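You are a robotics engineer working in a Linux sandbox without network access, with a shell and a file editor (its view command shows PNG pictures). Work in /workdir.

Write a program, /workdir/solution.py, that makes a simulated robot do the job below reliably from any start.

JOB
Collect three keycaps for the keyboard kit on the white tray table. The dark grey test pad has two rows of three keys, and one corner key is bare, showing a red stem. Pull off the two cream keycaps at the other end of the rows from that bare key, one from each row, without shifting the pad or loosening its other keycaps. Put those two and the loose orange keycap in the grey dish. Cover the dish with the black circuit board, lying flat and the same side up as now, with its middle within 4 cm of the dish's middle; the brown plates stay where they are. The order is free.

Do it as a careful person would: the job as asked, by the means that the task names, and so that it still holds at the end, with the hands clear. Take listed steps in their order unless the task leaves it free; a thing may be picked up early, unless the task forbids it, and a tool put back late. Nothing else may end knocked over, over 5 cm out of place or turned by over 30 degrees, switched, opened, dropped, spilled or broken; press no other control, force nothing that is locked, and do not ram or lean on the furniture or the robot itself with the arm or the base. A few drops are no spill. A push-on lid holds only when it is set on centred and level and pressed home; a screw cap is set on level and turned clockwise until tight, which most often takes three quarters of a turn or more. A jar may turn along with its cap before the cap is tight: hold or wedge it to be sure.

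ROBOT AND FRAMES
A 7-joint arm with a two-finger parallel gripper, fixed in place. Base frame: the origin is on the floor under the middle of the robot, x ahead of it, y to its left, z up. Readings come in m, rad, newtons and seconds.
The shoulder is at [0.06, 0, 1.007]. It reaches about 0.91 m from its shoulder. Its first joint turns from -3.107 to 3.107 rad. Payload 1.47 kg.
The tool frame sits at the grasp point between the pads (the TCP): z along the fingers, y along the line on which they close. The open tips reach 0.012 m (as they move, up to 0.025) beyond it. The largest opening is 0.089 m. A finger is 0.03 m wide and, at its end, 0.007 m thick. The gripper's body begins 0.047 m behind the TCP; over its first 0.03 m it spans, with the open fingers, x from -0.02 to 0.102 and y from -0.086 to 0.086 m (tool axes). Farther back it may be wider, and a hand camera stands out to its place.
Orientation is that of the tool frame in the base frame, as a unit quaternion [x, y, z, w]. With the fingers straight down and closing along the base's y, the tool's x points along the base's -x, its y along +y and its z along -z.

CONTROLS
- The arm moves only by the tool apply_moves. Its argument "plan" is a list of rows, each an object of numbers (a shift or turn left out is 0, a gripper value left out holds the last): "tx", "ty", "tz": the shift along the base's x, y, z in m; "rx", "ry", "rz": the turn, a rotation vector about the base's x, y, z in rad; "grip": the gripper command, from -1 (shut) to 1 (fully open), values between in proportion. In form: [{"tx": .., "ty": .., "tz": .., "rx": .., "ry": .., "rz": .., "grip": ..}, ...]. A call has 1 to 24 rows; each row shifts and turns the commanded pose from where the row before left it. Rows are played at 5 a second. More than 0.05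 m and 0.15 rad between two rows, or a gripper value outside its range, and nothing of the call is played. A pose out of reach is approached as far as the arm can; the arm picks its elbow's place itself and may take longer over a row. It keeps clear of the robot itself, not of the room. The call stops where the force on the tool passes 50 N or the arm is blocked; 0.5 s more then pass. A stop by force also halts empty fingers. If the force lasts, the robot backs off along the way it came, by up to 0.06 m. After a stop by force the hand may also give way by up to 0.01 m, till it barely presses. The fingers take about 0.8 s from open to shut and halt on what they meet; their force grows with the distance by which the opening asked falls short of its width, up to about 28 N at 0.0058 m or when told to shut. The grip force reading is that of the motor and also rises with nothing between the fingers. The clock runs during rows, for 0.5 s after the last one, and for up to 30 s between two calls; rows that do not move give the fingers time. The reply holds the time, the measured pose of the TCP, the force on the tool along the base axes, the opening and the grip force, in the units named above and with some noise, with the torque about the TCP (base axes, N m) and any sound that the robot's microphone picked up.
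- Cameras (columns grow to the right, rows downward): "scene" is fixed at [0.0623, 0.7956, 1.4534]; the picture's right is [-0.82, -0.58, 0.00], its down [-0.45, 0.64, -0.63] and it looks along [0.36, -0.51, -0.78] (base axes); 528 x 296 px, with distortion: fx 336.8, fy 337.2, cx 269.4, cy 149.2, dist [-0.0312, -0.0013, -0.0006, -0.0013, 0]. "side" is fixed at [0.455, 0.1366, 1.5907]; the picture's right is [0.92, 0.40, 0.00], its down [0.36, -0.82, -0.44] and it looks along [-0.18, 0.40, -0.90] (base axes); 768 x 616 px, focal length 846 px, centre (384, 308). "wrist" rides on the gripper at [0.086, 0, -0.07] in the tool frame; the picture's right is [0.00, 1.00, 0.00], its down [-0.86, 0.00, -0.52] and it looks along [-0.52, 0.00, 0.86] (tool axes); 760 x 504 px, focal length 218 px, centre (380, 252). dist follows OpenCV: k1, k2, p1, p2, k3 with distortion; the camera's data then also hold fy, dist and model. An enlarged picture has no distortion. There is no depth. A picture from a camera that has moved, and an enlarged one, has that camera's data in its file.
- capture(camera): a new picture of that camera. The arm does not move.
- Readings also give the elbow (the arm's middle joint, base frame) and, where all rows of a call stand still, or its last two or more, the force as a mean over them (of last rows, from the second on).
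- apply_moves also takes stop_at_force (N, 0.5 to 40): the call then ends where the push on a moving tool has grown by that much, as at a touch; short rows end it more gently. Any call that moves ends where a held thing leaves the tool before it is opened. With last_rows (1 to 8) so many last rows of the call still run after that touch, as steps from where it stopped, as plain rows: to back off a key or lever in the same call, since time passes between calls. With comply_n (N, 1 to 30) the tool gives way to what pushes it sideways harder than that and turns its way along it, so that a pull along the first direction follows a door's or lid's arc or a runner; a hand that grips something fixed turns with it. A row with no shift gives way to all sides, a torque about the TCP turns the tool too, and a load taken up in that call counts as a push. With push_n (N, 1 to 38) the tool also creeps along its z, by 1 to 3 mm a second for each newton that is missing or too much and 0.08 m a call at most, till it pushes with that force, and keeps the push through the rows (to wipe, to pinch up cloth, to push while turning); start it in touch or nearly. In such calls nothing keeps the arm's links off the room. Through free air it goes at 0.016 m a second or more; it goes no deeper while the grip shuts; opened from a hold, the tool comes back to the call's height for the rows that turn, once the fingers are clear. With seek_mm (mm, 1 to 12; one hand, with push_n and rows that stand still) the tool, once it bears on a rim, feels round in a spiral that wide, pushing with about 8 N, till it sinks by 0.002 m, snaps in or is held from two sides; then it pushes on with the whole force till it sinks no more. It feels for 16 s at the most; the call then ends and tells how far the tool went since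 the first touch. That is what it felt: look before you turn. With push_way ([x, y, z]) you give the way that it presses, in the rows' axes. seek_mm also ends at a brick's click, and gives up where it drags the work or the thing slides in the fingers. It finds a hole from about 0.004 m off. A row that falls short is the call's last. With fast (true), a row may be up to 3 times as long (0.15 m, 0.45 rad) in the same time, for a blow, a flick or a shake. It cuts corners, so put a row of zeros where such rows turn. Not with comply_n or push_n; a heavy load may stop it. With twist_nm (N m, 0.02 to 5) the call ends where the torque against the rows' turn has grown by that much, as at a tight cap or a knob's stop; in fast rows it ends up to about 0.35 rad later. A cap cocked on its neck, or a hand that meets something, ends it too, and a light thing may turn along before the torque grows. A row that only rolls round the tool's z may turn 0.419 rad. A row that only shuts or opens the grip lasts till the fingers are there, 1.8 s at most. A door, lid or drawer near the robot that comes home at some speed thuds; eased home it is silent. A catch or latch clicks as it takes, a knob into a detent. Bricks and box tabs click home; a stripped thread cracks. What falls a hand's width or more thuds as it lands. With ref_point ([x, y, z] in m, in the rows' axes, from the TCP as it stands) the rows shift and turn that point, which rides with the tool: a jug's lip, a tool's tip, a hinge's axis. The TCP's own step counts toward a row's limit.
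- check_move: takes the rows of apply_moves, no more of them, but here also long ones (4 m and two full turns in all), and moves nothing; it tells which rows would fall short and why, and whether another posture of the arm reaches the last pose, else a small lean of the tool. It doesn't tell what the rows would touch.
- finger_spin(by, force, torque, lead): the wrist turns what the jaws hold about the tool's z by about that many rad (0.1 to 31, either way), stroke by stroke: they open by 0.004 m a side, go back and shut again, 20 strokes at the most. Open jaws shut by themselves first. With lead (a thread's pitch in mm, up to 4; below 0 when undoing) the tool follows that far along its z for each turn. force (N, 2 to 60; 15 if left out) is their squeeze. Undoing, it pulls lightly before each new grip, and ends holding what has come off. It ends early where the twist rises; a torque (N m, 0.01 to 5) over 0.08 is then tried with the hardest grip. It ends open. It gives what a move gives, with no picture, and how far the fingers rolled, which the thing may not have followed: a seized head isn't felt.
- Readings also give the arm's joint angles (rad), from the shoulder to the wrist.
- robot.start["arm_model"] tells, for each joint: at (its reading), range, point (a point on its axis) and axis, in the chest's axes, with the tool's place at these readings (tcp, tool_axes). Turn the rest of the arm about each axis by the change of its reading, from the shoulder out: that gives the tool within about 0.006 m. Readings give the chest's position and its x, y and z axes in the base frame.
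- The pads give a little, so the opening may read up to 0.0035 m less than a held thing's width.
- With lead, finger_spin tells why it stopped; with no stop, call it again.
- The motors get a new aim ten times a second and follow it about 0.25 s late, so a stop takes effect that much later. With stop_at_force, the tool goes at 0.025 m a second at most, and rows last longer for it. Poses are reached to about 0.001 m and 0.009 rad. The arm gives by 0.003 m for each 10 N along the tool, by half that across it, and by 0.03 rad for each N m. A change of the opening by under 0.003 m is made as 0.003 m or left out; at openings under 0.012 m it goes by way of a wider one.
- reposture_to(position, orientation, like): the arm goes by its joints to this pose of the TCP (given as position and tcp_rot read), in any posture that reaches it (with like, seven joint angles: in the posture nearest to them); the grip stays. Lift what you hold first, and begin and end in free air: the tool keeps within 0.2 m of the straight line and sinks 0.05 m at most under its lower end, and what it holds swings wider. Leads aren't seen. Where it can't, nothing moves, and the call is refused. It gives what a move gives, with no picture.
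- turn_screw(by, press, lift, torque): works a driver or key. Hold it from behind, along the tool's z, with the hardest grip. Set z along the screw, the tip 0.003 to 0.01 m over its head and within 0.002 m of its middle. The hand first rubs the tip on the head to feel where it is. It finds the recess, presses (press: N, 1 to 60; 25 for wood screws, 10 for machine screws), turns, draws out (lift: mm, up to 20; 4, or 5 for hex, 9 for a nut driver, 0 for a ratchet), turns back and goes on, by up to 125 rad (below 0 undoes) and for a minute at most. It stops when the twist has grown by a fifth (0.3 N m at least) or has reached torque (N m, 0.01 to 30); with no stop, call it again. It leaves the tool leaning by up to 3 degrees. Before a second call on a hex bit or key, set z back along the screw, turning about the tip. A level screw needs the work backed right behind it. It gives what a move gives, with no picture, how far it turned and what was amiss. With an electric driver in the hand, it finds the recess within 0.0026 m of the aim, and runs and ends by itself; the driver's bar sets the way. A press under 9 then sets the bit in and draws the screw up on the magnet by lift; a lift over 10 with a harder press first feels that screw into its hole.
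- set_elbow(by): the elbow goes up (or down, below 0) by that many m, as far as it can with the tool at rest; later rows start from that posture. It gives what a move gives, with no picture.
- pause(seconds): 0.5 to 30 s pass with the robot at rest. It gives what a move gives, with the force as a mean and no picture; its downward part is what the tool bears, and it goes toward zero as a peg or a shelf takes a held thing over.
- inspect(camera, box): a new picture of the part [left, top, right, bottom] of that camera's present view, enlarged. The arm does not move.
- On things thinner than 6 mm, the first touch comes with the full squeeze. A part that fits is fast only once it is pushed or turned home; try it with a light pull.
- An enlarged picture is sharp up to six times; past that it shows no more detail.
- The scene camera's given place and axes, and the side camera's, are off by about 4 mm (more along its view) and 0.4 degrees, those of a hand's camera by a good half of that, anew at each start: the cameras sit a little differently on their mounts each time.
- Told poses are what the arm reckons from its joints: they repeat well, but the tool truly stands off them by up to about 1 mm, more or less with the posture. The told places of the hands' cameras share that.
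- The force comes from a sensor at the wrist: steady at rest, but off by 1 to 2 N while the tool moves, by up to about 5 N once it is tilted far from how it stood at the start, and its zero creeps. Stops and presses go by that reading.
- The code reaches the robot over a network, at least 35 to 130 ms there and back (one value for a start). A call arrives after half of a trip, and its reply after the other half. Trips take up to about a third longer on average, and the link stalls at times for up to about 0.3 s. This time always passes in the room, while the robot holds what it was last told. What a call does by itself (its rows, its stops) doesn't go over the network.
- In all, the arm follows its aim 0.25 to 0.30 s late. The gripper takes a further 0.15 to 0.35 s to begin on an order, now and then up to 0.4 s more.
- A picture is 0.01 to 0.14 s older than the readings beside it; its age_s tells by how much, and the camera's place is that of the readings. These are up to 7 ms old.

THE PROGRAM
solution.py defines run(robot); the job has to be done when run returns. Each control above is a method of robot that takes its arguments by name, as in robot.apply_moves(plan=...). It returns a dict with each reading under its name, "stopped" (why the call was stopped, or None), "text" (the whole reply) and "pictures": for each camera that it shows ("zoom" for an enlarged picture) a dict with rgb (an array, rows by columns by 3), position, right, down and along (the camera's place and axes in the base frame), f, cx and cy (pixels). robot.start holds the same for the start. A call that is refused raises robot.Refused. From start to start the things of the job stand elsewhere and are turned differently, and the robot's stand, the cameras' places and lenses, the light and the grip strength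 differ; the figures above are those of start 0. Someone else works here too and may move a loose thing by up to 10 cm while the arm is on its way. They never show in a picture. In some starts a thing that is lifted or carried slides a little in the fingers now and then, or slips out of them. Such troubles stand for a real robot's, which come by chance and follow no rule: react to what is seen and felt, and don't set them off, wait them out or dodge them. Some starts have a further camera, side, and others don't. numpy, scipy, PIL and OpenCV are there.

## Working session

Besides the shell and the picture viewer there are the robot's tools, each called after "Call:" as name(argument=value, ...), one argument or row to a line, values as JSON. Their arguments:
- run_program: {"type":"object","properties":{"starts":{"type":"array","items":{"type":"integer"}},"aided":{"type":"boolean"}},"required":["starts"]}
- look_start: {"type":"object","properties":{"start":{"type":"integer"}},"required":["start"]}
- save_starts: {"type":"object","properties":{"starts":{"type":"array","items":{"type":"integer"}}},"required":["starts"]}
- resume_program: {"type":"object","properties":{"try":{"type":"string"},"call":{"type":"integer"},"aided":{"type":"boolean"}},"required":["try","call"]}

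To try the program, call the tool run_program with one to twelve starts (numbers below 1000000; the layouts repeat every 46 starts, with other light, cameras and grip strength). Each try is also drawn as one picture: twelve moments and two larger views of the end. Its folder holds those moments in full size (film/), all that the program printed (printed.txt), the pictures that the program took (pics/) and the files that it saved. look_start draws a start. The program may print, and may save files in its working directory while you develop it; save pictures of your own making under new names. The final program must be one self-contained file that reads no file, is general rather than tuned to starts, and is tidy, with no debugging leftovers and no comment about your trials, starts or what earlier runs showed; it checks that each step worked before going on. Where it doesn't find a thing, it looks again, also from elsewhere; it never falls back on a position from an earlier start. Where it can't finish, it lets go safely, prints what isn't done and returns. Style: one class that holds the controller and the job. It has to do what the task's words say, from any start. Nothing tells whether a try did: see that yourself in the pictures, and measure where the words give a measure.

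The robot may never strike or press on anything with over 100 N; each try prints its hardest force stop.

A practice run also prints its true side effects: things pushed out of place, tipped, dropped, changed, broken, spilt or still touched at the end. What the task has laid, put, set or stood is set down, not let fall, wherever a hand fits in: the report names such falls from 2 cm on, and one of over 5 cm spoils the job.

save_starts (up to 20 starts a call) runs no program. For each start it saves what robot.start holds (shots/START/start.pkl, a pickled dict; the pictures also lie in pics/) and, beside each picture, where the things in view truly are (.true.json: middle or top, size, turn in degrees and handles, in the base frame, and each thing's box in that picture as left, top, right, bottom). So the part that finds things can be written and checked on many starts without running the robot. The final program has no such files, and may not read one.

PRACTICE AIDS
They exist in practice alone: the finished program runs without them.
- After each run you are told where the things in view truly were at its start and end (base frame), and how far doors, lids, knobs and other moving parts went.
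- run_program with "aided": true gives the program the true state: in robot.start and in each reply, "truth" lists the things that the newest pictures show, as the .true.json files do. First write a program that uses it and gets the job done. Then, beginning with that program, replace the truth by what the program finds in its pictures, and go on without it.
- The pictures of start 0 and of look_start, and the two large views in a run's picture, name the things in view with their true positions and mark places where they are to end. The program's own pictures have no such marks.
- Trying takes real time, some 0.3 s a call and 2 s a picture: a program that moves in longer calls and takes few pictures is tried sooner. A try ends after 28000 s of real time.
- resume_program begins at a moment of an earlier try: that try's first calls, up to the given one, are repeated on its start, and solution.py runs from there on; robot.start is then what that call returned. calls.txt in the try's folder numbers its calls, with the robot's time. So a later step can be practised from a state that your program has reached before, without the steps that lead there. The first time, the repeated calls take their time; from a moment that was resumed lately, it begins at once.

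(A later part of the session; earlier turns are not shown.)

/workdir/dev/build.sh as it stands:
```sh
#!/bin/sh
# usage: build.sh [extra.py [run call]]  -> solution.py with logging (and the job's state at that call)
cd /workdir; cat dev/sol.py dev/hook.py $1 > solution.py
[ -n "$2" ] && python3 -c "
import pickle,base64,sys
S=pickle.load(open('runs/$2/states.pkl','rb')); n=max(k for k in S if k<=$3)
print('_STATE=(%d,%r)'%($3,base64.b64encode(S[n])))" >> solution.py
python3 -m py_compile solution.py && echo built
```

Call:
run_program(
  starts=[200,201,202,203,204,205,206,207,208,209,210,211],
  aided=false,
)

```text
start 200: the program ran to its end; ended at 277 s after 181 calls; force stops 0; side effects: none; picture: runs/070_start200/film.png
truly, at the start (base frame, m): keycap four middle [0.501, 0.415, 0.765], turned 0.0 degrees; test dish top [0.408, 0.577, 0.744], turned -93.0 degrees; keycap one middle [0.501, 0.434, 0.765], turned 0.0 degrees; orange keycap middle [0.412, 0.387, 0.744], turned -21.0 degrees; black circuit board middle [0.286, 0.518, 0.747], turned -90.0 degrees; grey test dish middle [0.408, 0.577, 0.749], turned -93.0 degrees; six-key test pad middle [0.52, 0.45, 0.751], turned 0.0 degrees; keycap five middle [0.52, 0.415, 0.765], turned 0.0 degrees; keycap two middle [0.52, 0.434, 0.765], turned 0.0 degrees; test key six middle [0.539, 0.415, 0.762], slid to -0.0 (shut 0.0, open 0.004); keycap three middle [0.539, 0.434, 0.765], turned 0.0 degrees; brown stepped plate middle [0.286, 0.516, 0.744], turned -90.0 degrees; brown stepped plate middle [0.286, 0.516, 0.741], turned -90.0 degrees; six-key test pad cord middle [0.53, 0.535, 0.766]; six-key test pad plug middle [0.52, 0.6, 0.761], turned 0.0 degrees; narrow red and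 cream diode strip middle [0.284, 0.655, 0.742], turned -177.0 degrees
truly, at the end (base frame, m): keycap four middle [0.432, 0.594, 0.748], turned -3.0 degrees; test dish top [0.409, 0.578, 0.744], turned -93.0 degrees; keycap one middle [0.415, 0.557, 0.748], turned -3.0 degrees; orange keycap middle [0.396, 0.601, 0.748], turned -3.0 degrees; black circuit board middle [0.414, 0.575, 0.759], turned -95.0 degrees; grey test dish middle [0.409, 0.578, 0.749], turned -93.0 degrees; six-key test pad middle [0.52, 0.454, 0.751], turned -1.0 degrees; six-key test pad plug middle [0.52, 0.6, 0.761], turned 0.0 degrees; six-key test pad cord middle [0.53, 0.538, 0.767]; test key one middle [0.5, 0.438, 0.762], slid to -0.0 (shut 0.0, open 0.004); keycap two middle [0.519, 0.438, 0.765], turned -1.0 degrees; keycap three middle [0.538, 0.437, 0.765], turned -1.0 degrees; test key four middle [0.5, 0.419, 0.762], slid to -0.0 (shut 0.0, open 0.004); wide pink and cream diode strip middle [0.419, 0.699, 0.742], turned -124.0 degrees; labelled clear parts bag middle [0.412, 0.705, 0.743]; keycap five middle [0.519, 0.419, 0.765], turned -1.0 degrees
truly, parts that move: test key six slides from 0 (shut) to 4 (open) mm: -0 at the start, -0 to -0 on the way, -0 at the end; test key four slides from 0 (shut) to 4 (open) mm: -0 at the start, -0 to -0 on the way, -0 at the end; test key one slides from 0 (shut) to 4 (open) mm: -0 at the start, -0 to -0 on the way, -0 at the end
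Done.

start 201: the program ran to its end; ended at 255 s after 169 calls; force stops 0; side effects: none; picture: runs/070_start201/film.png
truly, at the start (base frame, m): keycap four middle [0.451, 0.415, 0.765], turned 0.0 degrees; test dish top [0.355, 0.5, 0.744], turned -90.0 degrees; keycap one middle [0.451, 0.434, 0.765], turned 0.0 degrees; orange keycap middle [0.363, 0.414, 0.744], turned 139.0 degrees; black circuit board middle [0.237, 0.518, 0.747], turned -90.0 degrees; grey test dish middle [0.355, 0.5, 0.749], turned -90.0 degrees; six-key test pad middle [0.47, 0.45, 0.751], turned 0.0 degrees; striped scarf middle [0.656, 0.171, 0.776]; keycap five middle [0.47, 0.415, 0.765], turned 0.0 degrees; test key six middle [0.489, 0.415, 0.762], slid to -0.0 (shut 0.0, open 0.004); keycap two middle [0.47, 0.434, 0.765], turned 0.0 degrees; keycap three middle [0.489, 0.434, 0.765], turned 0.0 degrees; brown storage carton middle [0.82, 0.18, 0.828], turned -91.0 degrees; black shawl middle [0.688, 0.215, 0.671]; flat pin box middle [0.606, 0.418, 0.703], turned -110.0 degrees
truly, at the end (base frame, m): keycap four middle [0.374, 0.48, 0.748], turned 1.0 degrees; test dish top [0.355, 0.5, 0.744], turned -90.0 degrees; keycap one middle [0.379, 0.521, 0.748], turned 0.0 degrees; orange keycap middle [0.343, 0.511, 0.748], turned 90.0 degrees; black circuit board middle [0.362, 0.505, 0.759], turned -93.0 degrees; grey test dish middle [0.355, 0.5, 0.749], turned -90.0 degrees; six-key test pad middle [0.47, 0.45, 0.751], turned 0.0 degrees; six-key test pad cord middle [0.479, 0.535, 0.766]; six-key test pad plug middle [0.47, 0.6, 0.761], turned 0.0 degrees; test key one middle [0.451, 0.434, 0.762], slid to -0.0 (shut 0.0, open 0.004);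 keycap two middle [0.47, 0.434, 0.765], turned 0.0 degrees; keycap three middle [0.489, 0.434, 0.765], turned 0.0 degrees; test key four middle [0.451, 0.415, 0.762], slid to -0.0 (shut 0.0, open 0.004); keycap five middle [0.47, 0.415, 0.765], turned 0.0 degrees; test key six middle [0.489, 0.415, 0.762], slid to -0.0 (shut 0.0, open 0.004); brown stepped plate middle [0.241, 0.519, 0.744], turned -91.0 degrees
truly, parts that move: test key six slides from 0 (shut) to 4 (open) mm: -0 at the start, -0 to -0 on the way, -0 at the end; test key one slides from 0 (shut) to 4 (open) mm: -0 at the start, -0 to 0.5 on the way, -0 at the end; test key four slides from 0 (shut) to 4 (open) mm: -0 at the start, -0 to -0 on the way, -0 at the end
Done.

start 202: the program ran to its end; ended at 296 s after 194 calls; force stops 0; side effects: none; picture: runs/070_start202/film.png
truly, at the start (base frame, m): keycap four middle [0.501, 0.415, 0.765], turned 0.0 degrees; test dish top [0.405, 0.5, 0.744], turned -90.0 degrees; keycap one middle [0.501, 0.434, 0.765], turned 0.0 degrees; orange keycap middle [0.402, 0.386, 0.744], turned -168.0 degrees; black circuit board middle [0.286, 0.518, 0.747], turned -90.0 degrees; grey test dish middle [0.405, 0.5, 0.749], turned -90.0 degrees; six-key test pad middle [0.52, 0.45, 0.751], turned 0.0 degrees; black probe middle [0.007, 0.576, 0.745], turned 0.0 degrees; kitchen scale middle [0.02, 0.38, 0.749], turned -90.0 degrees; red probe middle [0.007, 0.621, 0.745], turned -1.0 degrees; meter dial middle [0.018, 0.72, 0.777], turned to 0.0 degrees (shut 0.0, open 100.0); green multimeter middle [0.03, 0.72, 0.755], turned -90.0 degrees; brown stepped plate middle [0.286, 0.516, 0.744], turned -90.0 degrees; brown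 stepped plate middle [0.286, 0.516, 0.741], turned -90.0 degrees; kitchen scale tare button middle [-0.066, 0.325, 0.759], slid to -0.0 (shut 0.0, open 0.002); audio jack middle [0.243, 0.657, 0.743], turned -97.0 degrees
truly, at the end (base frame, m): keycap four middle [0.428, 0.518, 0.748], turned 0.0 degrees; test dish top [0.405, 0.5, 0.744], turned -90.0 degrees; keycap one middle [0.407, 0.48, 0.748], turned 0.0 degrees; orange keycap middle [0.39, 0.521, 0.748], turned -90.0 degrees; black circuit board middle [0.41, 0.502, 0.759], turned -93.0 degrees; grey test dish middle [0.405, 0.5, 0.749], turned -90.0 degrees; six-key test pad middle [0.519, 0.449, 0.751], turned 0.0 degrees; six-key test pad cord middle [0.529, 0.535, 0.766]; six-key test pad plug middle [0.52, 0.6, 0.761], turned -1.0 degrees; test key one middle [0.5, 0.433, 0.762], slid to -0.0 (shut 0.0, open 0.004); keycap two middle [0.519, 0.433, 0.765], turned 0.0 degrees; test key four middle [0.5, 0.414, 0.762], slid to -0.0 (shut 0.0, open 0.004); keycap three middle [0.538, 0.433, 0.765], turned 0.0 degrees; keycap five middle [0.519, 0.414, 0.765], turned 0.0 degrees; test key six middle [0.538, 0.414, 0.762], slid to -0.0 (shut 0.0, open 0.004); brown stepped plate middle [0.295, 0.519, 0.744], turned -91.0 degrees
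truly, parts that move: meter dial turns from 0 (shut) to 100 (open) degrees: 0 at the start, 0 to 0 on the way, 0 at the end; kitchen scale tare button slides from 0 (shut) to 2 (open) mm: -0 at the start, -0 to -0 on the way, -0 at the end; test key six slides from 0 (shut) to 4 (open) mm: -0 at the start, -0 to -0 on the way, -0 at the end; test key four slides from 0 (shut) to 4 (open) mm: -0 at the start, -0 to 0.4 on the way, -0 at the end; test key one slides from 0 (shut) to 4 (open) mm: -0 at the start, -0 to -0 on the way, -0 at the end
Done.

start 203: the program ran to its end; ended at 256 s after 170 calls; force stops 0; side effects: none; picture: runs/070_start203/film.png
truly, at the start (base frame, m): keycap four middle [0.501, 0.415, 0.765], turned 0.0 degrees; test dish top [0.405, 0.5, 0.744], turned -90.0 degrees; keycap one middle [0.501, 0.434, 0.765], turned 0.0 degrees; orange keycap middle [0.358, 0.389, 0.744], turned 6.0 degrees; black circuit board middle [0.287, 0.518, 0.747], turned -90.0 degrees; grey test dish middle [0.405, 0.5, 0.749], turned -90.0 degrees; six-key test pad middle [0.52, 0.45, 0.751], turned 0.0 degrees; brown stepped plate middle [0.286, 0.516, 0.744], turned -90.0 degrees; brown stepped plate middle [0.286, 0.516, 0.741], turned -90.0 degrees; kitchen scale middle [0.02, 0.38, 0.749], turned -90.0 degrees; audio jack middle [0.243, 0.657, 0.743], turned -97.0 degrees; narrow red and cream diode strip middle [0.284, 0.655, 0.742], turned -177.0 degrees; reset switch middle [0.235, 0.665, 0.743], turned -114.0 degrees; short light strip middle [0.232, 0.682, 0.741], turned -89.0 degrees; 12-way socket strip middle [0.235, 0.687, 0.742], turned -89.0 degrees; wide clear parts bag middle [0.286, 0.683, 0.743]
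truly, at the end (base frame, m): keycap four middle [0.428, 0.518, 0.748], turned 0.0 degrees; test dish top [0.405, 0.5, 0.744], turned -90.0 degrees; keycap one middle [0.411, 0.481, 0.748], turned 0.0 degrees; orange keycap middle [0.389, 0.52, 0.748], turned 89.0 degrees; black circuit board middle [0.41, 0.502, 0.759], turned -92.0 degrees; grey test dish middle [0.405, 0.5, 0.749], turned -90.0 degrees; six-key test pad middle [0.52, 0.452, 0.751], turned -1.0 degrees; six-key test pad cord middle [0.53, 0.537, 0.767]; six-key test pad plug middle [0.52, 0.6, 0.761], turned 0.0 degrees; test key one middle [0.5, 0.437, 0.762], slid to -0.0 (shut 0.0, open 0.004); keycap two middle [0.519, 0.436, 0.765], turned -1.0 degrees; test key four middle [0.5, 0.418, 0.762], slid to -0.0 (shut 0.0, open 0.004); keycap three middle [0.538, 0.436, 0.765], turned -1.0 degrees; keycap five middle [0.519, 0.417, 0.765], turned -1.0 degrees; test key six middle [0.538, 0.417, 0.762], slid to -0.0 (shut 0.0, open 0.004); brown stepped plate middle [0.291, 0.518, 0.744], turned -90.0 degrees
truly, parts that move: test key six slides from 0 (shut) to 4 (open) mm: -0 at the start, -0 to -0 on the way, -0 at the end; test key four slides from 0 (shut) to 4 (open) mm: -0 at the start, -0 to 0.4 on the way, -0 at the end; test key one slides from 0 (shut) to 4 (open) mm: -0 at the start, -0 to -0 on the way, -0 at the end
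Done.

start 204: the program ran to its end; ended at 253 s after 171 calls; force stops 1, the hardest at 50 N; side effects: none; picture: runs/070_start204/film.png
truly, at the start (base frame, m): keycap four middle [0.501, 0.465, 0.765], turned 0.0 degrees; test dish top [0.405, 0.55, 0.744], turned -90.0 degrees; keycap one middle [0.501, 0.484, 0.765], turned 0.0 degrees; orange keycap middle [0.345, 0.421, 0.744], turned 64.0 degrees; black circuit board middle [0.287, 0.568, 0.747], turned -90.0 degrees; grey test dish middle [0.405, 0.55, 0.749], turned -90.0 degrees; six-key test pad middle [0.52, 0.5, 0.751], turned 0.0 degrees; keycap five middle [0.52, 0.465, 0.765], turned 0.0 degrees; keycap two middle [0.52, 0.484, 0.765], turned 0.0 degrees; test key six middle [0.539, 0.465, 0.762], slid to -0.0 (shut 0.0, open 0.004); keycap three middle [0.539, 0.484, 0.765], turned 0.0 degrees; striped scarf middle [0.706, 0.221, 0.776]; brown stepped plate middle [0.286, 0.566, 0.744], turned -90.0 degrees; brown stepped plate middle [0.286, 0.566, 0.741], turned -90.0 degrees; six-key test pad cord middle [0.53, 0.585, 0.766]
truly, at the end (base frame, m): keycap four middle [0.427, 0.565, 0.748], turned 0.0 degrees; test dish top [0.405, 0.55, 0.744], turned -90.0 degrees; keycap one middle [0.407, 0.528, 0.748], turned 0.0 degrees; orange keycap middle [0.386, 0.568, 0.748], turned 0.0 degrees; black circuit board middle [0.412, 0.554, 0.759], turned -92.0 degrees; grey test dish middle [0.405, 0.55, 0.749], turned -90.0 degrees; six-key test pad middle [0.519, 0.499, 0.751], turned 0.0 degrees; six-key test pad cord middle [0.529, 0.585, 0.766]; test key one middle [0.5, 0.483, 0.762], slid to -0.0 (shut 0.0, open 0.004); keycap two middle [0.519, 0.483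, 0.765], turned 0.0 degrees; six-key test pad plug middle [0.52, 0.65, 0.761], turned -1.0 degrees; test key four middle [0.5, 0.464, 0.762], slid to -0.0 (shut 0.0, open 0.004); keycap five middle [0.519, 0.464, 0.765], turned 0.0 degrees; keycap three middle [0.538, 0.483, 0.765], turned 0.0 degrees; test key six middle [0.538, 0.464, 0.762], slid to -0.0 (shut 0.0, open 0.004); brown stepped plate middle [0.29, 0.567, 0.744], turned -90.0 degrees
truly, parts that move: test key six slides from 0 (shut) to 4 (open) mm: -0 at the start, -0 to -0 on the way, -0 at the end; test key four slides from 0 (shut) to 4 (open) mm: -0 at the start, -0 to 1.3 on the way, -0 at the end; test key one slides from 0 (shut) to 4 (open) mm: -0 at the start, -0 to -0 on the way, -0 at the end
Done.

start 205: the program ran to its end; ended at 286 s after 194 calls; force stops 0; side effects: none; picture: runs/070_start205/film.png
truly, at the start (base frame, m): keycap four middle [0.551, 0.415, 0.765], turned 0.0 degrees; test dish top [0.455, 0.5, 0.744], turned -90.0 degrees; keycap one middle [0.551, 0.434, 0.765], turned 0.0 degrees; orange keycap middle [0.476, 0.403, 0.744], turned 125.0 degrees; black circuit board middle [0.337, 0.518, 0.747], turned -90.0 degrees; grey test dish middle [0.455, 0.5, 0.749], turned -90.0 degrees; six-key test pad middle [0.57, 0.45, 0.751], turned 0.0 degrees; keycap five middle [0.57, 0.415, 0.765], turned 0.0 degrees; striped scarf middle [0.756, 0.171, 0.776]; test key six middle [0.589, 0.415, 0.762], slid to -0.0 (shut 0.0, open 0.004); keycap two middle [0.57, 0.434, 0.765], turned 0.0 degrees
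truly, at the end (base frame, m): keycap four middle [0.485, 0.546, 0.748], turned -1.0 degrees; test dish top [0.46, 0.53, 0.744], turned -90.0 degrees; keycap one middle [0.465, 0.509, 0.748], turned 1.0 degrees; orange keycap middle [0.449, 0.551, 0.748], turned 90.0 degrees; black circuit board middle [0.469, 0.526, 0.759], turned -93.0 degrees; grey test dish middle [0.46, 0.53, 0.749], turned -90.0 degrees; six-key test pad middle [0.57, 0.452, 0.751], turned 0.0 degrees; brown stepped plate middle [0.334, 0.518, 0.744], turned -92.0 degrees; brown stepped plate middle [0.334, 0.518, 0.741], turned -92.0 degrees; six-key test pad plug middle [0.57, 0.6, 0.761], turned 0.0 degrees; six-key test pad cord middle [0.58, 0.536, 0.767]; test key one middle [0.551, 0.436, 0.762], slid to -0.0 (shut 0.0, open 0.004); narrow red and cream diode strip middle [0.334, 0.655, 0.742], turned -177.0 degrees; keycap two middle [0.57, 0.436, 0.765], turned 0.0 degrees; test key four middle [0.55, 0.417, 0.762], slid to -0.0 (shut 0.0, open 0.004); marked grey pouch middle [0.445, 0.706, 0.745], turned -103.0 degrees
truly, parts that move: test key six slides from 0 (shut) to 4 (open) mm: -0 at the start, -0 to -0 on the way, -0 at the end; test key four slides from 0 (shut) to 4 (open) mm: -0 at the start, -0 to 0.5 on the way, -0 at the end; test key one slides from 0 (shut) to 4 (open) mm: -0 at the start, -0 to -0 on the way, -0 at the end
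Done.

start 206: the program ran to its end; ended at 277 s after 185 calls; force stops 0; side effects: none; picture: runs/070_start206/film.png
truly, at the start (base frame, m): keycap four middle [0.451, 0.465, 0.765], turned 0.0 degrees; test dish top [0.355, 0.55, 0.744], turned -90.0 degrees; keycap one middle [0.451, 0.484, 0.765], turned 0.0 degrees; orange keycap middle [0.371, 0.425, 0.744], turned 86.0 degrees; black circuit board middle [0.237, 0.568, 0.747], turned -90.0 degrees; grey test dish middle [0.355, 0.55, 0.749], turned -90.0 degrees; six-key test pad middle [0.47, 0.5, 0.751], turned 0.0 degrees; striped scarf middle [0.656, 0.221, 0.776]; keycap five middle [0.47, 0.465, 0.765], turned 0.0 degrees; test key six middle [0.489, 0.465, 0.762], slid to -0.0 (shut 0.0, open 0.004); brown storage carton middle [0.82, 0.23, 0.828], turned -91.0 degrees; keycap two middle [0.47, 0.484, 0.765], turned 0.0 degrees; keycap three middle [0.489, 0.484, 0.765], turned 0.0 degrees
truly, at the end (base frame, m): keycap four middle [0.379, 0.569, 0.748], turned 0.0 degrees; test dish top [0.355, 0.55, 0.744], turned -90.0 degrees; keycap one middle [0.362, 0.531, 0.748], turned 0.0 degrees; orange keycap middle [0.346, 0.572, 0.748], turned 180.0 degrees; black circuit board middle [0.36, 0.547, 0.759], turned -93.0 degrees; grey test dish middle [0.355, 0.55, 0.749], turned -90.0 degrees; six-key test pad middle [0.47, 0.503, 0.751], turned -1.0 degrees; brown stepped plate middle [0.238, 0.569, 0.744], turned -93.0 degrees; brown stepped plate middle [0.238, 0.569, 0.741], turned -93.0 degrees; test key one middle [0.45, 0.487, 0.762], slid to -0.0 (shut 0.0, open 0.004); test key four middle [0.45, 0.468, 0.762], slid to -0.0 (shut 0.0, open 0.004);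 keycap two middle [0.47, 0.487, 0.765], turned -1.0 degrees; keycap five middle [0.469, 0.468, 0.765], turned -1.0 degrees; six-key test pad cord middle [0.48, 0.587, 0.767]; keycap three middle [0.489, 0.486, 0.765], turned -1.0 degrees; test key six middle [0.488, 0.467, 0.762], slid to -0.0 (shut 0.0, open 0.004)
truly, parts that move: test key six slides from 0 (shut) to 4 (open) mm: -0 at the start, -0 to -0 on the way, -0 at the end; test key four slides from 0 (shut) to 4 (open) mm: -0 at the start, -0 to 1.3 on the way, -0 at the end; test key one slides from 0 (shut) to 4 (open) mm: -0 at the start, -0 to -0 on the way, -0 at the end
Done.

start 207: the program ran to its end; ended at 266 s after 173 calls; force stops 0; side effects: none; picture: runs/070_start207/film.png
truly, at the start (base frame, m): keycap four middle [0.501, 0.415, 0.765], turned 0.0 degrees; test dish top [0.405, 0.5, 0.744], turned -90.0 degrees; keycap one middle [0.501, 0.434, 0.765], turned 0.0 degrees; orange keycap middle [0.398, 0.418, 0.744], turned -103.0 degrees; black circuit board middle [0.287, 0.518, 0.747], turned -90.0 degrees; grey test dish middle [0.405, 0.5, 0.749], turned -90.0 degrees; six-key test pad middle [0.52, 0.45, 0.751], turned 0.0 degrees; brown stepped plate middle [0.286, 0.516, 0.744], turned -90.0 degrees; brown stepped plate middle [0.286, 0.516, 0.741], turned -90.0 degrees; keycap five middle [0.52, 0.415, 0.765], turned 0.0 degrees; keycap two middle [0.52, 0.434, 0.765], turned 0.0 degrees; keycap three middle [0.539, 0.434, 0.765], turned 0.0 degrees; six-key test pad cord middle [0.53, 0.535, 0.766]; kitchen scale middle [0.02, 0.38, 0.749], turned -90.0 degrees; narrow red and cream diode strip middle [0.284, 0.655, 0.742], turned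 -177.0 degrees; audio jack middle [0.243, 0.657, 0.743], turned -97.0 degrees
truly, at the end (base frame, m): keycap four middle [0.429, 0.517, 0.748], turned 0.0 degrees; test dish top [0.405, 0.5, 0.744], turned -90.0 degrees; keycap one middle [0.41, 0.481, 0.748], turned 1.0 degrees; orange keycap middle [0.391, 0.523, 0.748], turned -180.0 degrees; black circuit board middle [0.41, 0.503, 0.759], turned -92.0 degrees; grey test dish middle [0.405, 0.5, 0.749], turned -90.0 degrees; six-key test pad middle [0.52, 0.451, 0.751], turned -1.0 degrees; six-key test pad cord middle [0.53, 0.536, 0.767]; six-key test pad plug middle [0.52, 0.6, 0.761], turned 0.0 degrees; test key one middle [0.501, 0.435, 0.762], slid to -0.0 (shut 0.0, open 0.004); keycap two middle [0.52, 0.435, 0.765], turned -1.0 degrees; test key four middle [0.5, 0.416, 0.762], slid to -0.0 (shut 0.0, open 0.004); keycap three middle [0.539, 0.435, 0.765], turned -1.0 degrees; keycap five middle [0.519, 0.416, 0.765], turned -1.0 degrees; test key six middle [0.539, 0.416, 0.762], slid to -0.0 (shut 0.0, open 0.004); brown stepped plate middle [0.29, 0.518, 0.744], turned -90.0 degrees
truly, parts that move: test key six slides from 0 (shut) to 4 (open) mm: -0 at the start, -0 to -0 on the way, -0 at the end; test key four slides from 0 (shut) to 4 (open) mm: -0 at the start, -0 to 1.1 on the way, -0 at the end; test key one slides from 0 (shut) to 4 (open) mm: -0 at the start, -0 to -0 on the way, -0 at the end
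Done.

start 208: the program ran to its end; ended at 258 s after 169 calls; force stops 0; side effects: none; picture: runs/070_start208/film.png
truly, at the start (base frame, m): keycap four middle [0.551, 0.415, 0.765], turned 0.0 degrees; test dish top [0.447, 0.527, 0.744], turned 88.0 degrees; keycap one middle [0.551, 0.434, 0.765], turned 0.0 degrees; orange keycap middle [0.46, 0.4, 0.744], turned 144.0 degrees; black circuit board middle [0.336, 0.518, 0.747], turned -90.0 degrees; grey test dish middle [0.447, 0.527, 0.749], turned 88.0 degrees; six-key test pad middle [0.57, 0.45, 0.751], turned 0.0 degrees; brown stepped plate middle [0.336, 0.516, 0.744], turned -90.0 degrees; brown stepped plate middle [0.336, 0.516, 0.741], turned -90.0 degrees; keycap five middle [0.57, 0.415, 0.765], turned 0.0 degrees; keycap two middle [0.57, 0.434, 0.765], turned 0.0 degrees; test key six middle [0.589, 0.415, 0.762], slid to -0.0 (shut 0.0, open 0.004); keycap three middle [0.589, 0.434, 0.765], turned 0.0 degrees; six-key test pad cord middle [0.58, 0.535, 0.766]; six-key test pad plug middle [0.57, 0.6, 0.761], turned 0.0 degrees; kitchen scale middle [0.07, 0.38, 0.749], turned -90.0 degrees
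truly, at the end (base frame, m): keycap four middle [0.469, 0.544, 0.748], turned -3.0 degrees; test dish top [0.448, 0.527, 0.744], turned 88.0 degrees; keycap one middle [0.452, 0.508, 0.748], turned -3.0 degrees; orange keycap middle [0.434, 0.55, 0.748], turned 177.0 degrees; black circuit board middle [0.454, 0.528, 0.759], turned -95.0 degrees; grey test dish middle [0.448, 0.527, 0.749], turned 88.0 degrees; six-key test pad middle [0.569, 0.452, 0.751], turned -1.0 degrees; six-key test pad cord middle [0.58, 0.536, 0.767]; six-key test pad plug middle [0.57, 0.6, 0.761], turned 0.0 degrees; test key one middle [0.549, 0.436, 0.762], slid to -0.0 (shut 0.0, open 0.004); keycap two middle [0.568, 0.436, 0.765], turned -1.0 degrees; test key four middle [0.549, 0.417, 0.762], slid to -0.0 (shut 0.0, open 0.004); keycap three middle [0.588, 0.435, 0.765], turned -1.0 degrees; keycap five middle [0.568, 0.417, 0.765], turned -1.0 degrees; test key six middle [0.587, 0.416, 0.762], slid to -0.0 (shut 0.0, open 0.004); brown stepped plate middle [0.34, 0.518, 0.744], turned -90.0 degrees
truly, parts that move: test key six slides from 0 (shut) to 4 (open) mm: -0 at the start, -0 to -0 on the way, -0 at the end; test key four slides from 0 (shut) to 4 (open) mm: -0 at the start, -0 to 0.7 on the way, -0 at the end; test key one slides from 0 (shut) to 4 (open) mm: -0 at the start, -0 to -0 on the way, -0 at the end
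Done.

start 209: the program ran to its end; ended at 265 s after 169 calls; force stops 0; side effects: none; picture: runs/070_start209/film.png
truly, at the start (base frame, m): keycap four middle [0.551, 0.415, 0.765], turned 0.0 degrees; test dish top [0.455, 0.5, 0.744], turned -90.0 degrees; keycap one middle [0.551, 0.434, 0.765], turned 0.0 degrees; orange keycap middle [0.449, 0.389, 0.744], turned 155.0 degrees; black circuit board middle [0.337, 0.518, 0.747], turned -90.0 degrees; grey test dish middle [0.455, 0.5, 0.749], turned -90.0 degrees; six-key test pad middle [0.57, 0.45, 0.751], turned 0.0 degrees; kitchen scale middle [0.07, 0.38, 0.749], turned -90.0 degrees; brown stepped plate middle [0.336, 0.516, 0.744], turned -90.0 degrees; brown stepped plate middle [0.336, 0.516, 0.741], turned -90.0 degrees; black probe middle [0.057, 0.576, 0.745], turned 0.0 degrees; red probe middle [0.057, 0.621, 0.745], turned -1.0 degrees; audio jack middle [0.293, 0.657, 0.743], turned -97.0 degrees; reset switch middle [0.285, 0.665, 0.743], turned -114.0 degrees; narrow red and cream diode strip middle [0.334, 0.655, 0.742], turned -177.0 degrees; short light strip middle [0.282, 0.682, 0.741], turned -89.0 degrees
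truly, at the end (base frame, m): keycap four middle [0.478, 0.519, 0.748], turned 0.0 degrees; test dish top [0.455, 0.5, 0.744], turned -90.0 degrees; keycap one middle [0.463, 0.48, 0.748], turned 0.0 degrees; orange keycap middle [0.44, 0.52, 0.748], turned 90.0 degrees; black circuit board middle [0.461, 0.501, 0.759], turned -92.0 degrees; grey test dish middle [0.455, 0.5, 0.749], turned -90.0 degrees; six-key test pad middle [0.569, 0.45, 0.751], turned 0.0 degrees; six-key test pad cord middle [0.579, 0.535, 0.767]; six-key test pad plug middle [0.57, 0.6, 0.761], turned -1.0 degrees; test key one middle [0.549, 0.435, 0.762], slid to -0.0 (shut 0.0, open 0.004); keycap two middle [0.568, 0.434, 0.765], turned 0.0 degrees; test key four middle [0.549, 0.416, 0.762], slid to -0.0 (shut 0.0, open 0.004); keycap three middle [0.587, 0.434, 0.765], turned 0.0 degrees; keycap five middle [0.568, 0.415, 0.765], turned 0.0 degrees; test key six middle [0.587, 0.415, 0.762], slid to -0.0 (shut 0.0, open 0.004); brown stepped plate middle [0.338, 0.517, 0.744], turned -90.0 degrees
truly, parts that move: test key six slides from 0 (shut) to 4 (open) mm: -0 at the start, -0 to -0 on the way, -0 at the end; test key four slides from 0 (shut) to 4 (open) mm: -0 at the start, -0 to 0.8 on the way, -0 at the end; test key one slides from 0 (shut) to 4 (open) mm: -0 at the start, -0 to -0 on the way, -0 at the end
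Done.

start 210: the program ran to its end; ended at 279 s after 184 calls; force stops 0; side effects: none; picture: runs/070_start210/film.png
truly, at the start (base frame, m): keycap four middle [0.551, 0.465, 0.765], turned 0.0 degrees; test dish top [0.444, 0.601, 0.744], turned -90.0 degrees; keycap one middle [0.551, 0.484, 0.765], turned 0.0 degrees; orange keycap middle [0.465, 0.46, 0.744], turned -130.0 degrees; black circuit board middle [0.336, 0.568, 0.747], turned -90.0 degrees; grey test dish middle [0.444, 0.601, 0.749], turned -90.0 degrees; six-key test pad middle [0.57, 0.5, 0.751], turned 0.0 degrees; striped scarf middle [0.756, 0.221, 0.776]; keycap five middle [0.57, 0.465, 0.765], turned 0.0 degrees; keycap two middle [0.57, 0.484, 0.765], turned 0.0 degrees; keycap three middle [0.589, 0.484, 0.765], turned 0.0 degrees
truly, at the end (base frame, m): keycap four middle [0.438, 0.582, 0.748], turned 1.0 degrees; test dish top [0.445, 0.602, 0.744], turned -89.0 degrees; keycap one middle [0.434, 0.615, 0.748], turned 1.0 degrees; orange keycap middle [0.467, 0.578, 0.748], turned -89.0 degrees; black circuit board middle [0.43, 0.595, 0.759], turned -91.0 degrees; grey test dish middle [0.445, 0.602, 0.749], turned -89.0 degrees; six-key test pad middle [0.569, 0.499, 0.751], turned 0.0 degrees; brown stepped plate middle [0.342, 0.568, 0.744], turned -89.0 degrees; brown stepped plate middle [0.342, 0.568, 0.741], turned -89.0 degrees; narrow red and cream diode strip middle [0.334, 0.705, 0.742], turned -177.0 degrees; wide clear parts bag middle [0.336, 0.733, 0.743]; audio jack middle [0.293, 0.707, 0.743], turned -97.0 degrees; six-key test pad plug middle [0.57, 0.649, 0.761], turned 0.0 degrees; curved light strip middle [0.38, 0.75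, 0.741], turned -99.0 degrees; six-key test pad cord middle [0.579, 0.585, 0.766]; square grey pouch middle [0.34, 0.748, 0.746], turned -84.0 degrees
truly, parts that move: test key six slides from 0 (shut) to 4 (open) mm: -0 at the start, -0 to -0 on the way, -0 at the end; test key four slides from 0 (shut) to 4 (open) mm: -0 at the start, -0 to -0 on the way, -0 at the end; test key one slides from 0 (shut) to 4 (open) mm: -0 at the start, -0 to -0 on the way, -0 at the end
Done.

start 211: the program ran to its end; ended at 252 s after 173 calls; force stops 0; side effects: none; picture: runs/070_start211/film.png
truly, at the start (base frame, m): keycap four middle [0.501, 0.415, 0.765], turned 0.0 degrees; test dish top [0.405, 0.5, 0.744], turned -90.0 degrees; keycap one middle [0.501, 0.434, 0.765], turned 0.0 degrees; orange keycap middle [0.437, 0.405, 0.744], turned 4.0 degrees; black circuit board middle [0.287, 0.518, 0.747], turned -90.0 degrees; grey test dish middle [0.405, 0.5, 0.749], turned -90.0 degrees; six-key test pad middle [0.52, 0.45, 0.751], turned 0.0 degrees; kitchen scale middle [0.02, 0.38, 0.749], turned -90.0 degrees; brown stepped plate middle [0.286, 0.516, 0.744], turned -90.0 degrees; brown stepped plate middle [0.286, 0.516, 0.741], turned -90.0 degrees; black probe middle [0.007, 0.576, 0.745], turned 0.0 degrees; red probe middle [0.007, 0.621, 0.745], turned -1.0 degrees; audio jack middle [0.243, 0.657, 0.743], turned -97.0 degrees; reset switch middle [0.235, 0.665, 0.743], turned -114.0 degrees; narrow red and cream diode strip middle [0.284, 0.655, 0.742], turned -177.0 degrees; brass standoff middle [0.242, 0.679, 0.742], turned -85.0 degrees
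truly, at the end (base frame, m): keycap four middle [0.428, 0.517, 0.748], turned 0.0 degrees; test dish top [0.405, 0.5, 0.744], turned -90.0 degrees; keycap one middle [0.407, 0.48, 0.748], turned 0.0 degrees; orange keycap middle [0.391, 0.522, 0.748], turned 0.0 degrees; black circuit board middle [0.411, 0.503, 0.759], turned -92.0 degrees; grey test dish middle [0.405, 0.5, 0.749], turned -90.0 degrees; six-key test pad middle [0.519, 0.452, 0.751], turned 0.0 degrees; six-key test pad cord middle [0.529, 0.536, 0.767]; six-key test pad plug middle [0.52, 0.6, 0.761], turned -1.0 degrees; test key one middle [0.5, 0.436, 0.762], slid to -0.0 (shut 0.0, open 0.004); keycap two middle [0.519, 0.436, 0.765], turned 0.0 degrees; test key four middle [0.5, 0.417, 0.762], slid to -0.0 (shut 0.0, open 0.004); keycap three middle [0.538, 0.436, 0.765], turned 0.0 degrees; keycap five middle [0.519, 0.417, 0.765], turned 0.0 degrees; test key six middle [0.538, 0.417, 0.762], slid to -0.0 (shut 0.0, open 0.004); brown stepped plate middle [0.291, 0.517, 0.744], turned -90.0 degrees
truly, parts that move: test key six slides from 0 (shut) to 4 (open) mm: -0 at the start, -0 to -0 on the way, -0 at the end; test key four slides from 0 (shut) to 4 (open) mm: -0 at the start, -0 to 1.3 on the way, -0 at the end; test key one slides from 0 (shut) to 4 (open) mm: -0 at the start, -0 to -0 on the way, -0 at the end
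Done.
```

```bash
cd /workdir; ls runs/070_start204 runs/070_start204/film; head -5 runs/070_start204/calls.txt; grep -n -i "stop\|force" runs/070_start204/calls.txt | head -30; cat runs/070_start204/printed.txt
```

```text
runs/070_start204:
calls.txt
film
film.png
pics
printed.txt
solution.py

runs/070_start204/film:
00_0s.png
01_18s.png
02_38s.png
03_58s.png
04_75s.png
05_92s.png
06_109s.png
07_128s.png
08_152s.png
09_180s.png
10_216s.png
11_253s.png
1 5.5 s apply_moves
2 5.6 s capture
3 6.2 s inspect
4 8.6 s apply_moves
5 10.1 s apply_moves
Done.
```

View /workdir/runs/070_start204/film.png

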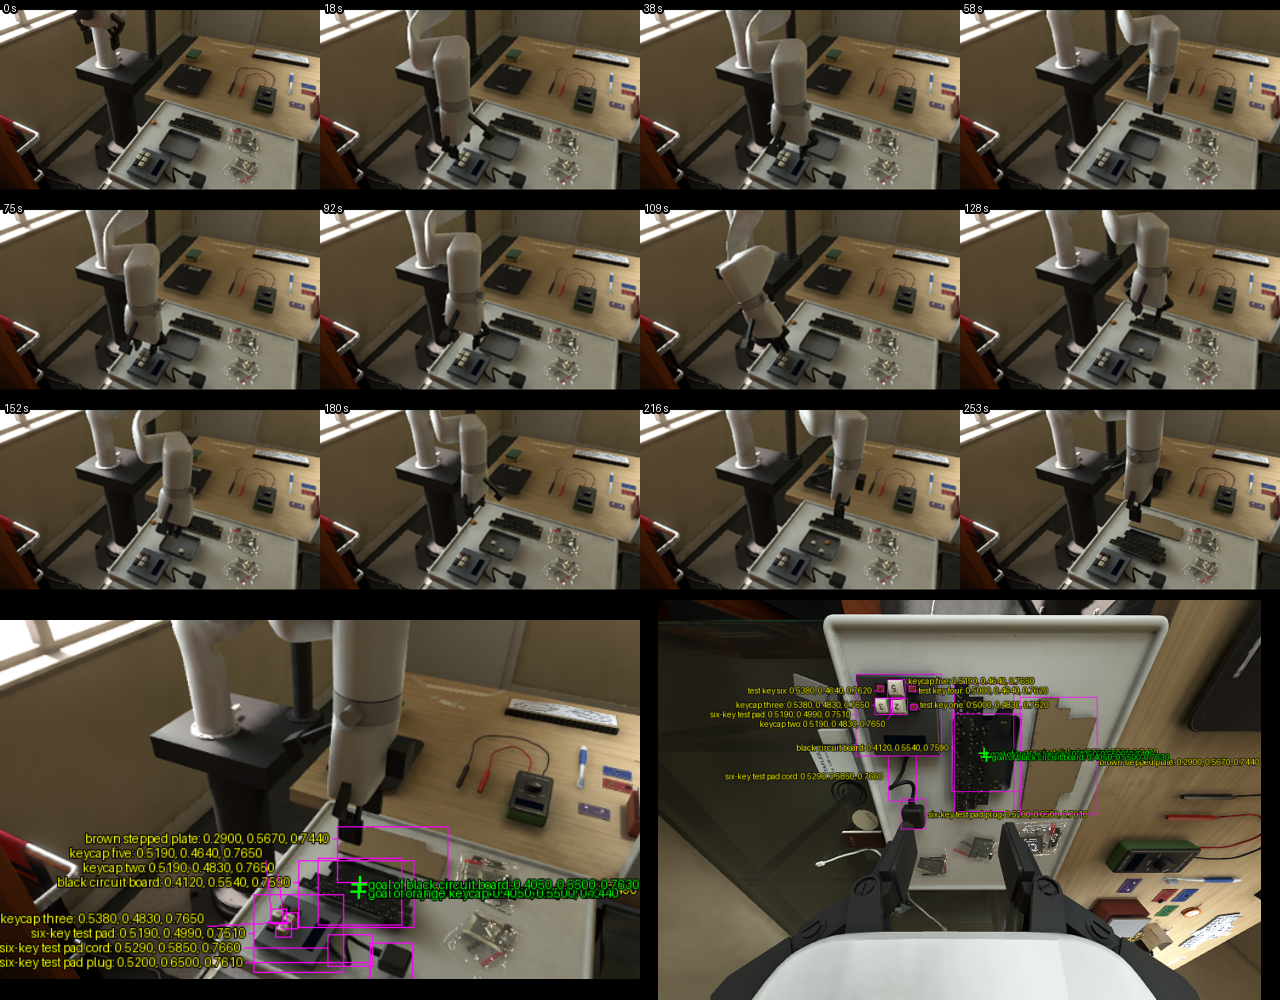

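```bash
cd /workdir; sh dev/build.sh
```

```text
built
```

Call:
run_program(
  starts=[204],
  aided=true,
)

```text
start 204: the program ran to its end; ended at 499 s after 288 calls; force stops 0; side effects: none; picture: runs/071_start204/film.png
truly, at the start (base frame, m): keycap four middle [0.501, 0.465, 0.765], turned 0.0 degrees; test dish top [0.405, 0.55, 0.744], turned -90.0 degrees; keycap one middle [0.501, 0.484, 0.765], turned 0.0 degrees; orange keycap middle [0.345, 0.421, 0.744], turned 64.0 degrees; black circuit board middle [0.287, 0.568, 0.747], turned -90.0 degrees; grey test dish middle [0.405, 0.55, 0.749], turned -90.0 degrees; six-key test pad middle [0.52, 0.5, 0.751], turned 0.0 degrees; keycap five middle [0.52, 0.465, 0.765], turned 0.0 degrees; keycap two middle [0.52, 0.484, 0.765], turned 0.0 degrees; test key six middle [0.539, 0.465, 0.762], slid to -0.0 (shut 0.0, open 0.004); keycap three middle [0.539, 0.484, 0.765], turned 0.0 degrees; striped scarf middle [0.706, 0.221, 0.776]; brown stepped plate middle [0.286, 0.566, 0.744], turned -90.0 degrees; brown stepped plate middle [0.286, 0.566, 0.741], turned -90.0 degrees; six-key test pad cord middle [0.53, 0.585, 0.766]
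truly, at the end (base frame, m): keycap four middle [0.415, 0.567, 0.748], turned 0.0 degrees; test dish top [0.393, 0.55, 0.744], turned -90.0 degrees; keycap one middle [0.376, 0.559, 0.748], turned -171.0 degrees; orange keycap middle [0.402, 0.523, 0.748], turned 90.0 degrees; black circuit board middle [0.402, 0.555, 0.759], turned -90.0 degrees; grey test dish middle [0.393, 0.55, 0.749], turned -90.0 degrees; six-key test pad middle [0.52, 0.498, 0.751], turned 0.0 degrees; test key one middle [0.501, 0.483, 0.762], slid to -0.0 (shut 0.0, open 0.004); keycap two middle [0.52, 0.482, 0.765], turned 0.0 degrees; test key four middle [0.5, 0.463, 0.762], slid to -0.0 (shut 0.0, open 0.004); six-key test pad cord middle [0.53, 0.584, 0.766]; keycap five middle [0.519, 0.463, 0.765], turned 0.0 degrees; keycap three middle [0.539, 0.482, 0.765], turned 0.0 degrees; test key six middle [0.538, 0.463, 0.762], slid to -0.0 (shut 0.0, open 0.004); six-key test pad plug middle [0.52, 0.649, 0.761], turned 0.0 degrees; brown stepped plate middle [0.29, 0.568, 0.744], turned -90.0 degrees
truly, parts that move: test key six slides from 0 (shut) to 4 (open) mm: -0 at the start, -0 to -0 on the way, -0 at the end; test key four slides from 0 (shut) to 4 (open) mm: -0 at the start, -0 to 1.4 on the way, -0 at the end; test key one slides from 0 (shut) to 4 (open) mm: -0 at the start, -0 to -0 on the way, -0 at the end
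Done.
pad+ loosen pull+ put+ pull+ put- pick+ pick+ put+ nudge+ pick- pick+ put+ tip nudge+ lift- lift+ lay
t=499 calls=288 level=0.7400
```

```bash
cd /workdir; awk '{printf "%s:%s%.1f ", $1, substr($4,1,1), $2-p; p=$2} END{print ""}' runs/070_start204/calls.txt | fold -w 200; echo; awk '{printf "%s:%s%.1f ", $1, substr($4,1,1), $2-p; p=$2} END{print ""}' runs/070_start211/calls.txt | fold -w 200; ls runs/070_start204/pics | grep png | tr '\n' ' '; grep -l "50 N\|force on the tool passed" runs/06[5-9]*/log.txt; grep -h "STOP" runs/06[5-9]*/log.txt runs/071*/log.txt | sed 's/.*STOP //; s/row [0-9]*//' | sort | uniq -c
```

```text
1:a5.5 2:c0.1 3:i0.6 4:a2.4 5:a1.5 6:c0.1 7:a2.5 8:i0.0 9:a1.1 10:i0.0 11:a1.3 12:i0.1 13:a3.2 14:i0.1 15:a3.2 16:i0.1 17:a1.9 18:a1.1 19:a1.0 20:a2.2 21:a5.3 22:a1.7 23:a0.9 24:a1.0 25:a1.6 26:a1.2 2
7:i0.0 28:a3.2 29:i0.1 30:a1.4 31:i0.0 32:a2.5 33:a1.2 34:a0.9 35:a3.2 36:a3.4 37:a0.9 38:a1.0 39:a1.8 40:a3.2 41:c0.1 42:a2.3 43:i0.0 44:a4.7 45:i0.0 46:a1.5 47:a1.4 48:i0.1 49:a1.4 50:a1.0 51:p1.1 5
2:a2.1 53:a2.5 54:a1.6 55:a1.2 56:a1.1 57:a1.8 58:a1.6 59:a1.0 60:a1.0 61:a1.5 62:a1.0 63:i0.1 64:a1.7 65:a1.7 66:i0.1 67:a1.4 68:p1.1 69:a1.1 70:a3.3 71:a0.8 72:a1.9 73:a1.0 74:p1.0 75:a1.0 76:p1.1 7
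7:a1.5 78:a1.7 79:a2.4 80:c0.1 81:a3.6 82:a2.5 83:a1.6 84:a1.5 85:a1.0 86:a1.6 87:a1.2 88:i0.0 89:a4.7 90:i0.0 91:a1.7 92:a1.2 93:i0.0 94:a1.5 95:a1.0 96:p1.1 97:a2.5 98:a1.6 99:a1.0 100:p1.0 101:a1.0
 102:p1.1 103:a1.5 104:a2.2 105:c0.1 106:a3.4 107:a3.2 108:a1.4 109:a1.6 110:a0.9 111:a1.6 112:a1.2 113:i0.0 114:a4.5 115:i0.1 116:a1.9 117:c0.0 118:a2.5 119:a1.0 120:i0.1 121:a1.5 122:a3.0 123:a0.9 1
24:i0.1 125:a1.6 126:a1.7 127:a2.6 128:a2.5 129:a0.8 130:a1.2 131:a1.8 132:a4.1 133:c0.1 134:a3.4 135:a3.1 136:a1.3 137:a1.6 138:a1.0 139:a1.6 140:a1.2 141:i0.0 142:a5.7 143:i0.1 144:a1.4 145:i0.0 146
:a2.2 147:a1.0 148:c0.2 149:a1.5 150:a1.1 151:a3.0 152:a0.7 153:a1.5 154:a1.3 155:a2.4 156:a1.6 157:a1.9 158:c0.0 159:a1.3 160:a2.1 161:c0.1 162:a2.9 163:a1.4 164:a1.9 165:a1.0 166:a1.6 167:a1.2 168:i
0.0 169:a1.6 170:i0.2 171:a2.2 

1:a4.5 2:c0.0 3:i0.7 4:a2.0 5:a1.6 6:c0.1 7:a2.3 8:i0.1 9:a1.1 10:i0.0 11:a1.3 12:i0.0 13:a3.3 14:i0.0 15:a3.3 16:i0.0 17:a2.0 18:a1.1 19:a1.0 20:a2.2 21:a5.4 22:a3.7 23:a1.0 24:a0.9 25:a1.9 26:a1.1 2
7:i0.1 28:a3.2 29:i0.0 30:a1.2 31:i0.0 32:a3.0 33:a1.4 34:a0.9 35:a1.0 36:a3.2 37:a2.6 38:a1.0 39:a1.0 40:a1.8 41:a3.2 42:c0.0 43:a2.3 44:i0.1 45:a4.9 46:i0.1 47:a1.5 48:a1.2 49:i0.0 50:a1.5 51:a1.0 5
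2:p1.0 53:a2.2 54:a2.3 55:a1.4 56:a1.1 57:a1.2 58:a1.6 59:a1.6 60:a1.0 61:a1.0 62:a1.6 63:a1.1 64:i0.1 65:a1.7 66:a1.6 67:i0.0 68:a1.5 69:p1.0 70:a1.2 71:a2.9 72:a0.8 73:a2.1 74:a1.0 75:p1.1 76:a0.9 7
7:p1.1 78:a1.6 79:a1.6 80:a2.4 81:c0.0 82:a3.4 83:a2.9 84:a1.4 85:a1.6 86:a0.9 87:a1.6 88:a1.2 89:i0.0 90:a4.9 91:i0.1 92:a1.9 93:a1.2 94:i0.0 95:a1.5 96:a0.9 97:p1.1 98:a3.0 99:a1.3 100:a1.0 101:p1.1
 102:a0.9 103:p1.1 104:a1.6 105:a2.2 106:c0.0 107:a3.7 108:a2.8 109:a1.4 110:a1.6 111:a0.9 112:a1.6 113:a1.2 114:i0.0 115:a4.6 116:i0.0 117:a2.0 118:c0.0 119:a2.2 120:a1.0 121:i0.0 122:a1.4 123:a1.2 1
24:a1.0 125:i0.0 126:a1.8 127:a1.7 128:a1.0 129:a2.6 130:a2.7 131:a0.7 132:a1.4 133:a1.8 134:a2.6 135:c0.0 136:a3.5 137:a3.3 138:a1.4 139:a1.6 140:a1.0 141:a1.8 142:a1.2 143:i0.0 144:a6.2 145:i0.0 146
:a1.2 147:i0.0 148:a2.3 149:a0.9 150:c0.1 151:a1.4 152:a1.0 153:a3.0 154:a0.7 155:a1.6 156:a1.4 157:a1.0 158:a2.4 159:a1.4 160:a1.9 161:c0.0 162:a2.5 163:c0.0 164:a2.4 165:a1.4 166:a2.0 167:a1.0 168:a
1.6 169:a1.2 170:i0.0 171:a1.4 172:i0.0 173:a2.3 
000_scene.png 000_side.png 000_wrist.png 003_wrist.png 004_zoom.png 007_wrist.png 010_zoom.png 012_zoom.png 014_zoom.png 017_zoom.png 019_zoom.png 033_zoom.png 035_zoom.png 038_zoom.png 050_wrist.png 053_zoom.png 056_zoom.png 059_zoom.png 078_zoom.png 081_zoom.png 099_wrist.png 109_zoom.png 111_zoom.png 115_zoom.png 129_wrist.png 138_zoom.png 141_zoom.png 143_wrist.png 146_zoom.png 151_zoom.png 161_wrist.png 170_zoom.png 173_zoom.png 175_zoom.png 178_wrist.png 189_wrist.png 192_wrist.png 200_zoom.png 202_zoom.png runs/067_start54/log.txt
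    241 stopped in : the force on the tool changed by as much 
     99 stopped in : the force on the tool changed by as much a
      1 stopped in : the force on the tool passed its limit at 
      9 stopped in : the held thing left the tool; the commande
```

```bash
cd /workdir; cat > solution.py <<'E'
def run(robot):
    print({k: v for k, v in robot.start.items() if k in ("position", "ft_force", "gripper_width", "stopped", "clock")})
E
```

```text
(no output)
```

Call:
resume_program(
  try="070_start204",
  call=72,
)

```text
start 204: the program ran to its end; ended at 106 s after 0 calls; force stops 0; side effects: keycap is still touched; keycap is still touched; picture: runs/072_start204/film.png
truly, at the start (base frame, m): keycap four middle [0.501, 0.465, 0.765], turned 0.0 degrees; test dish top [0.405, 0.55, 0.744], turned -90.0 degrees; keycap one middle [0.501, 0.484, 0.765], turned 0.0 degrees; orange keycap middle [0.345, 0.421, 0.744], turned 64.0 degrees; black circuit board middle [0.287, 0.568, 0.747], turned -90.0 degrees; grey test dish middle [0.405, 0.55, 0.749], turned -90.0 degrees; six-key test pad middle [0.52, 0.5, 0.751], turned 0.0 degrees; keycap five middle [0.52, 0.465, 0.765], turned 0.0 degrees; keycap two middle [0.52, 0.484, 0.765], turned 0.0 degrees; test key six middle [0.539, 0.465, 0.762], slid to -0.0 (shut 0.0, open 0.004); keycap three middle [0.539, 0.484, 0.765], turned 0.0 degrees; striped scarf middle [0.706, 0.221, 0.776]; brown stepped plate middle [0.286, 0.566, 0.744], turned -90.0 degrees; brown stepped plate middle [0.286, 0.566, 0.741], turned -90.0 degrees; six-key test pad cord middle [0.53, 0.585, 0.766]
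truly, at the end (base frame, m): keycap four middle [0.5, 0.465, 0.767], turned 0.0 degrees; test dish top [0.405, 0.55, 0.744], turned -90.0 degrees; keycap one middle [0.5, 0.484, 0.766], turned 0.0 degrees; orange keycap middle [0.345, 0.421, 0.744], turned 64.0 degrees; black circuit board middle [0.287, 0.568, 0.747], turned -90.0 degrees; grey test dish middle [0.405, 0.55, 0.749], turned -90.0 degrees; six-key test pad middle [0.52, 0.5, 0.751], turned 0.0 degrees; keycap five middle [0.519, 0.465, 0.765], turned 0.0 degrees; keycap two middle [0.519, 0.484, 0.765], turned 0.0 degrees; test key six middle [0.538, 0.465, 0.762], slid to -0.0 (shut 0.0, open 0.004); keycap three middle [0.538, 0.484, 0.765], turned 0.0 degrees; six-key test pad cord middle [0.53, 0.585, 0.766]; flat pin box middle [0.656, 0.468, 0.703], turned -110.0 degrees; white eraser middle [0.65, 0.531, 0.706], turned -90.0 degrees; six-key test pad plug middle [0.52, 0.65, 0.761], turned -1.0 degrees; small white carton middle [0.656, 0.572, 0.711], turned -88.0 degrees
truly, parts that move: test key six slides from 0 (shut) to 4 (open) mm: -0 at the start, -0 to -0 on the way, -0 at the end
{'stopped': None, 'clock': 105.7, 'position': [0.4931, 0.4539, 0.7854], 'ft_force': [0.6, -1.0, 0.3], 'gripper_width': 0.0181}
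```

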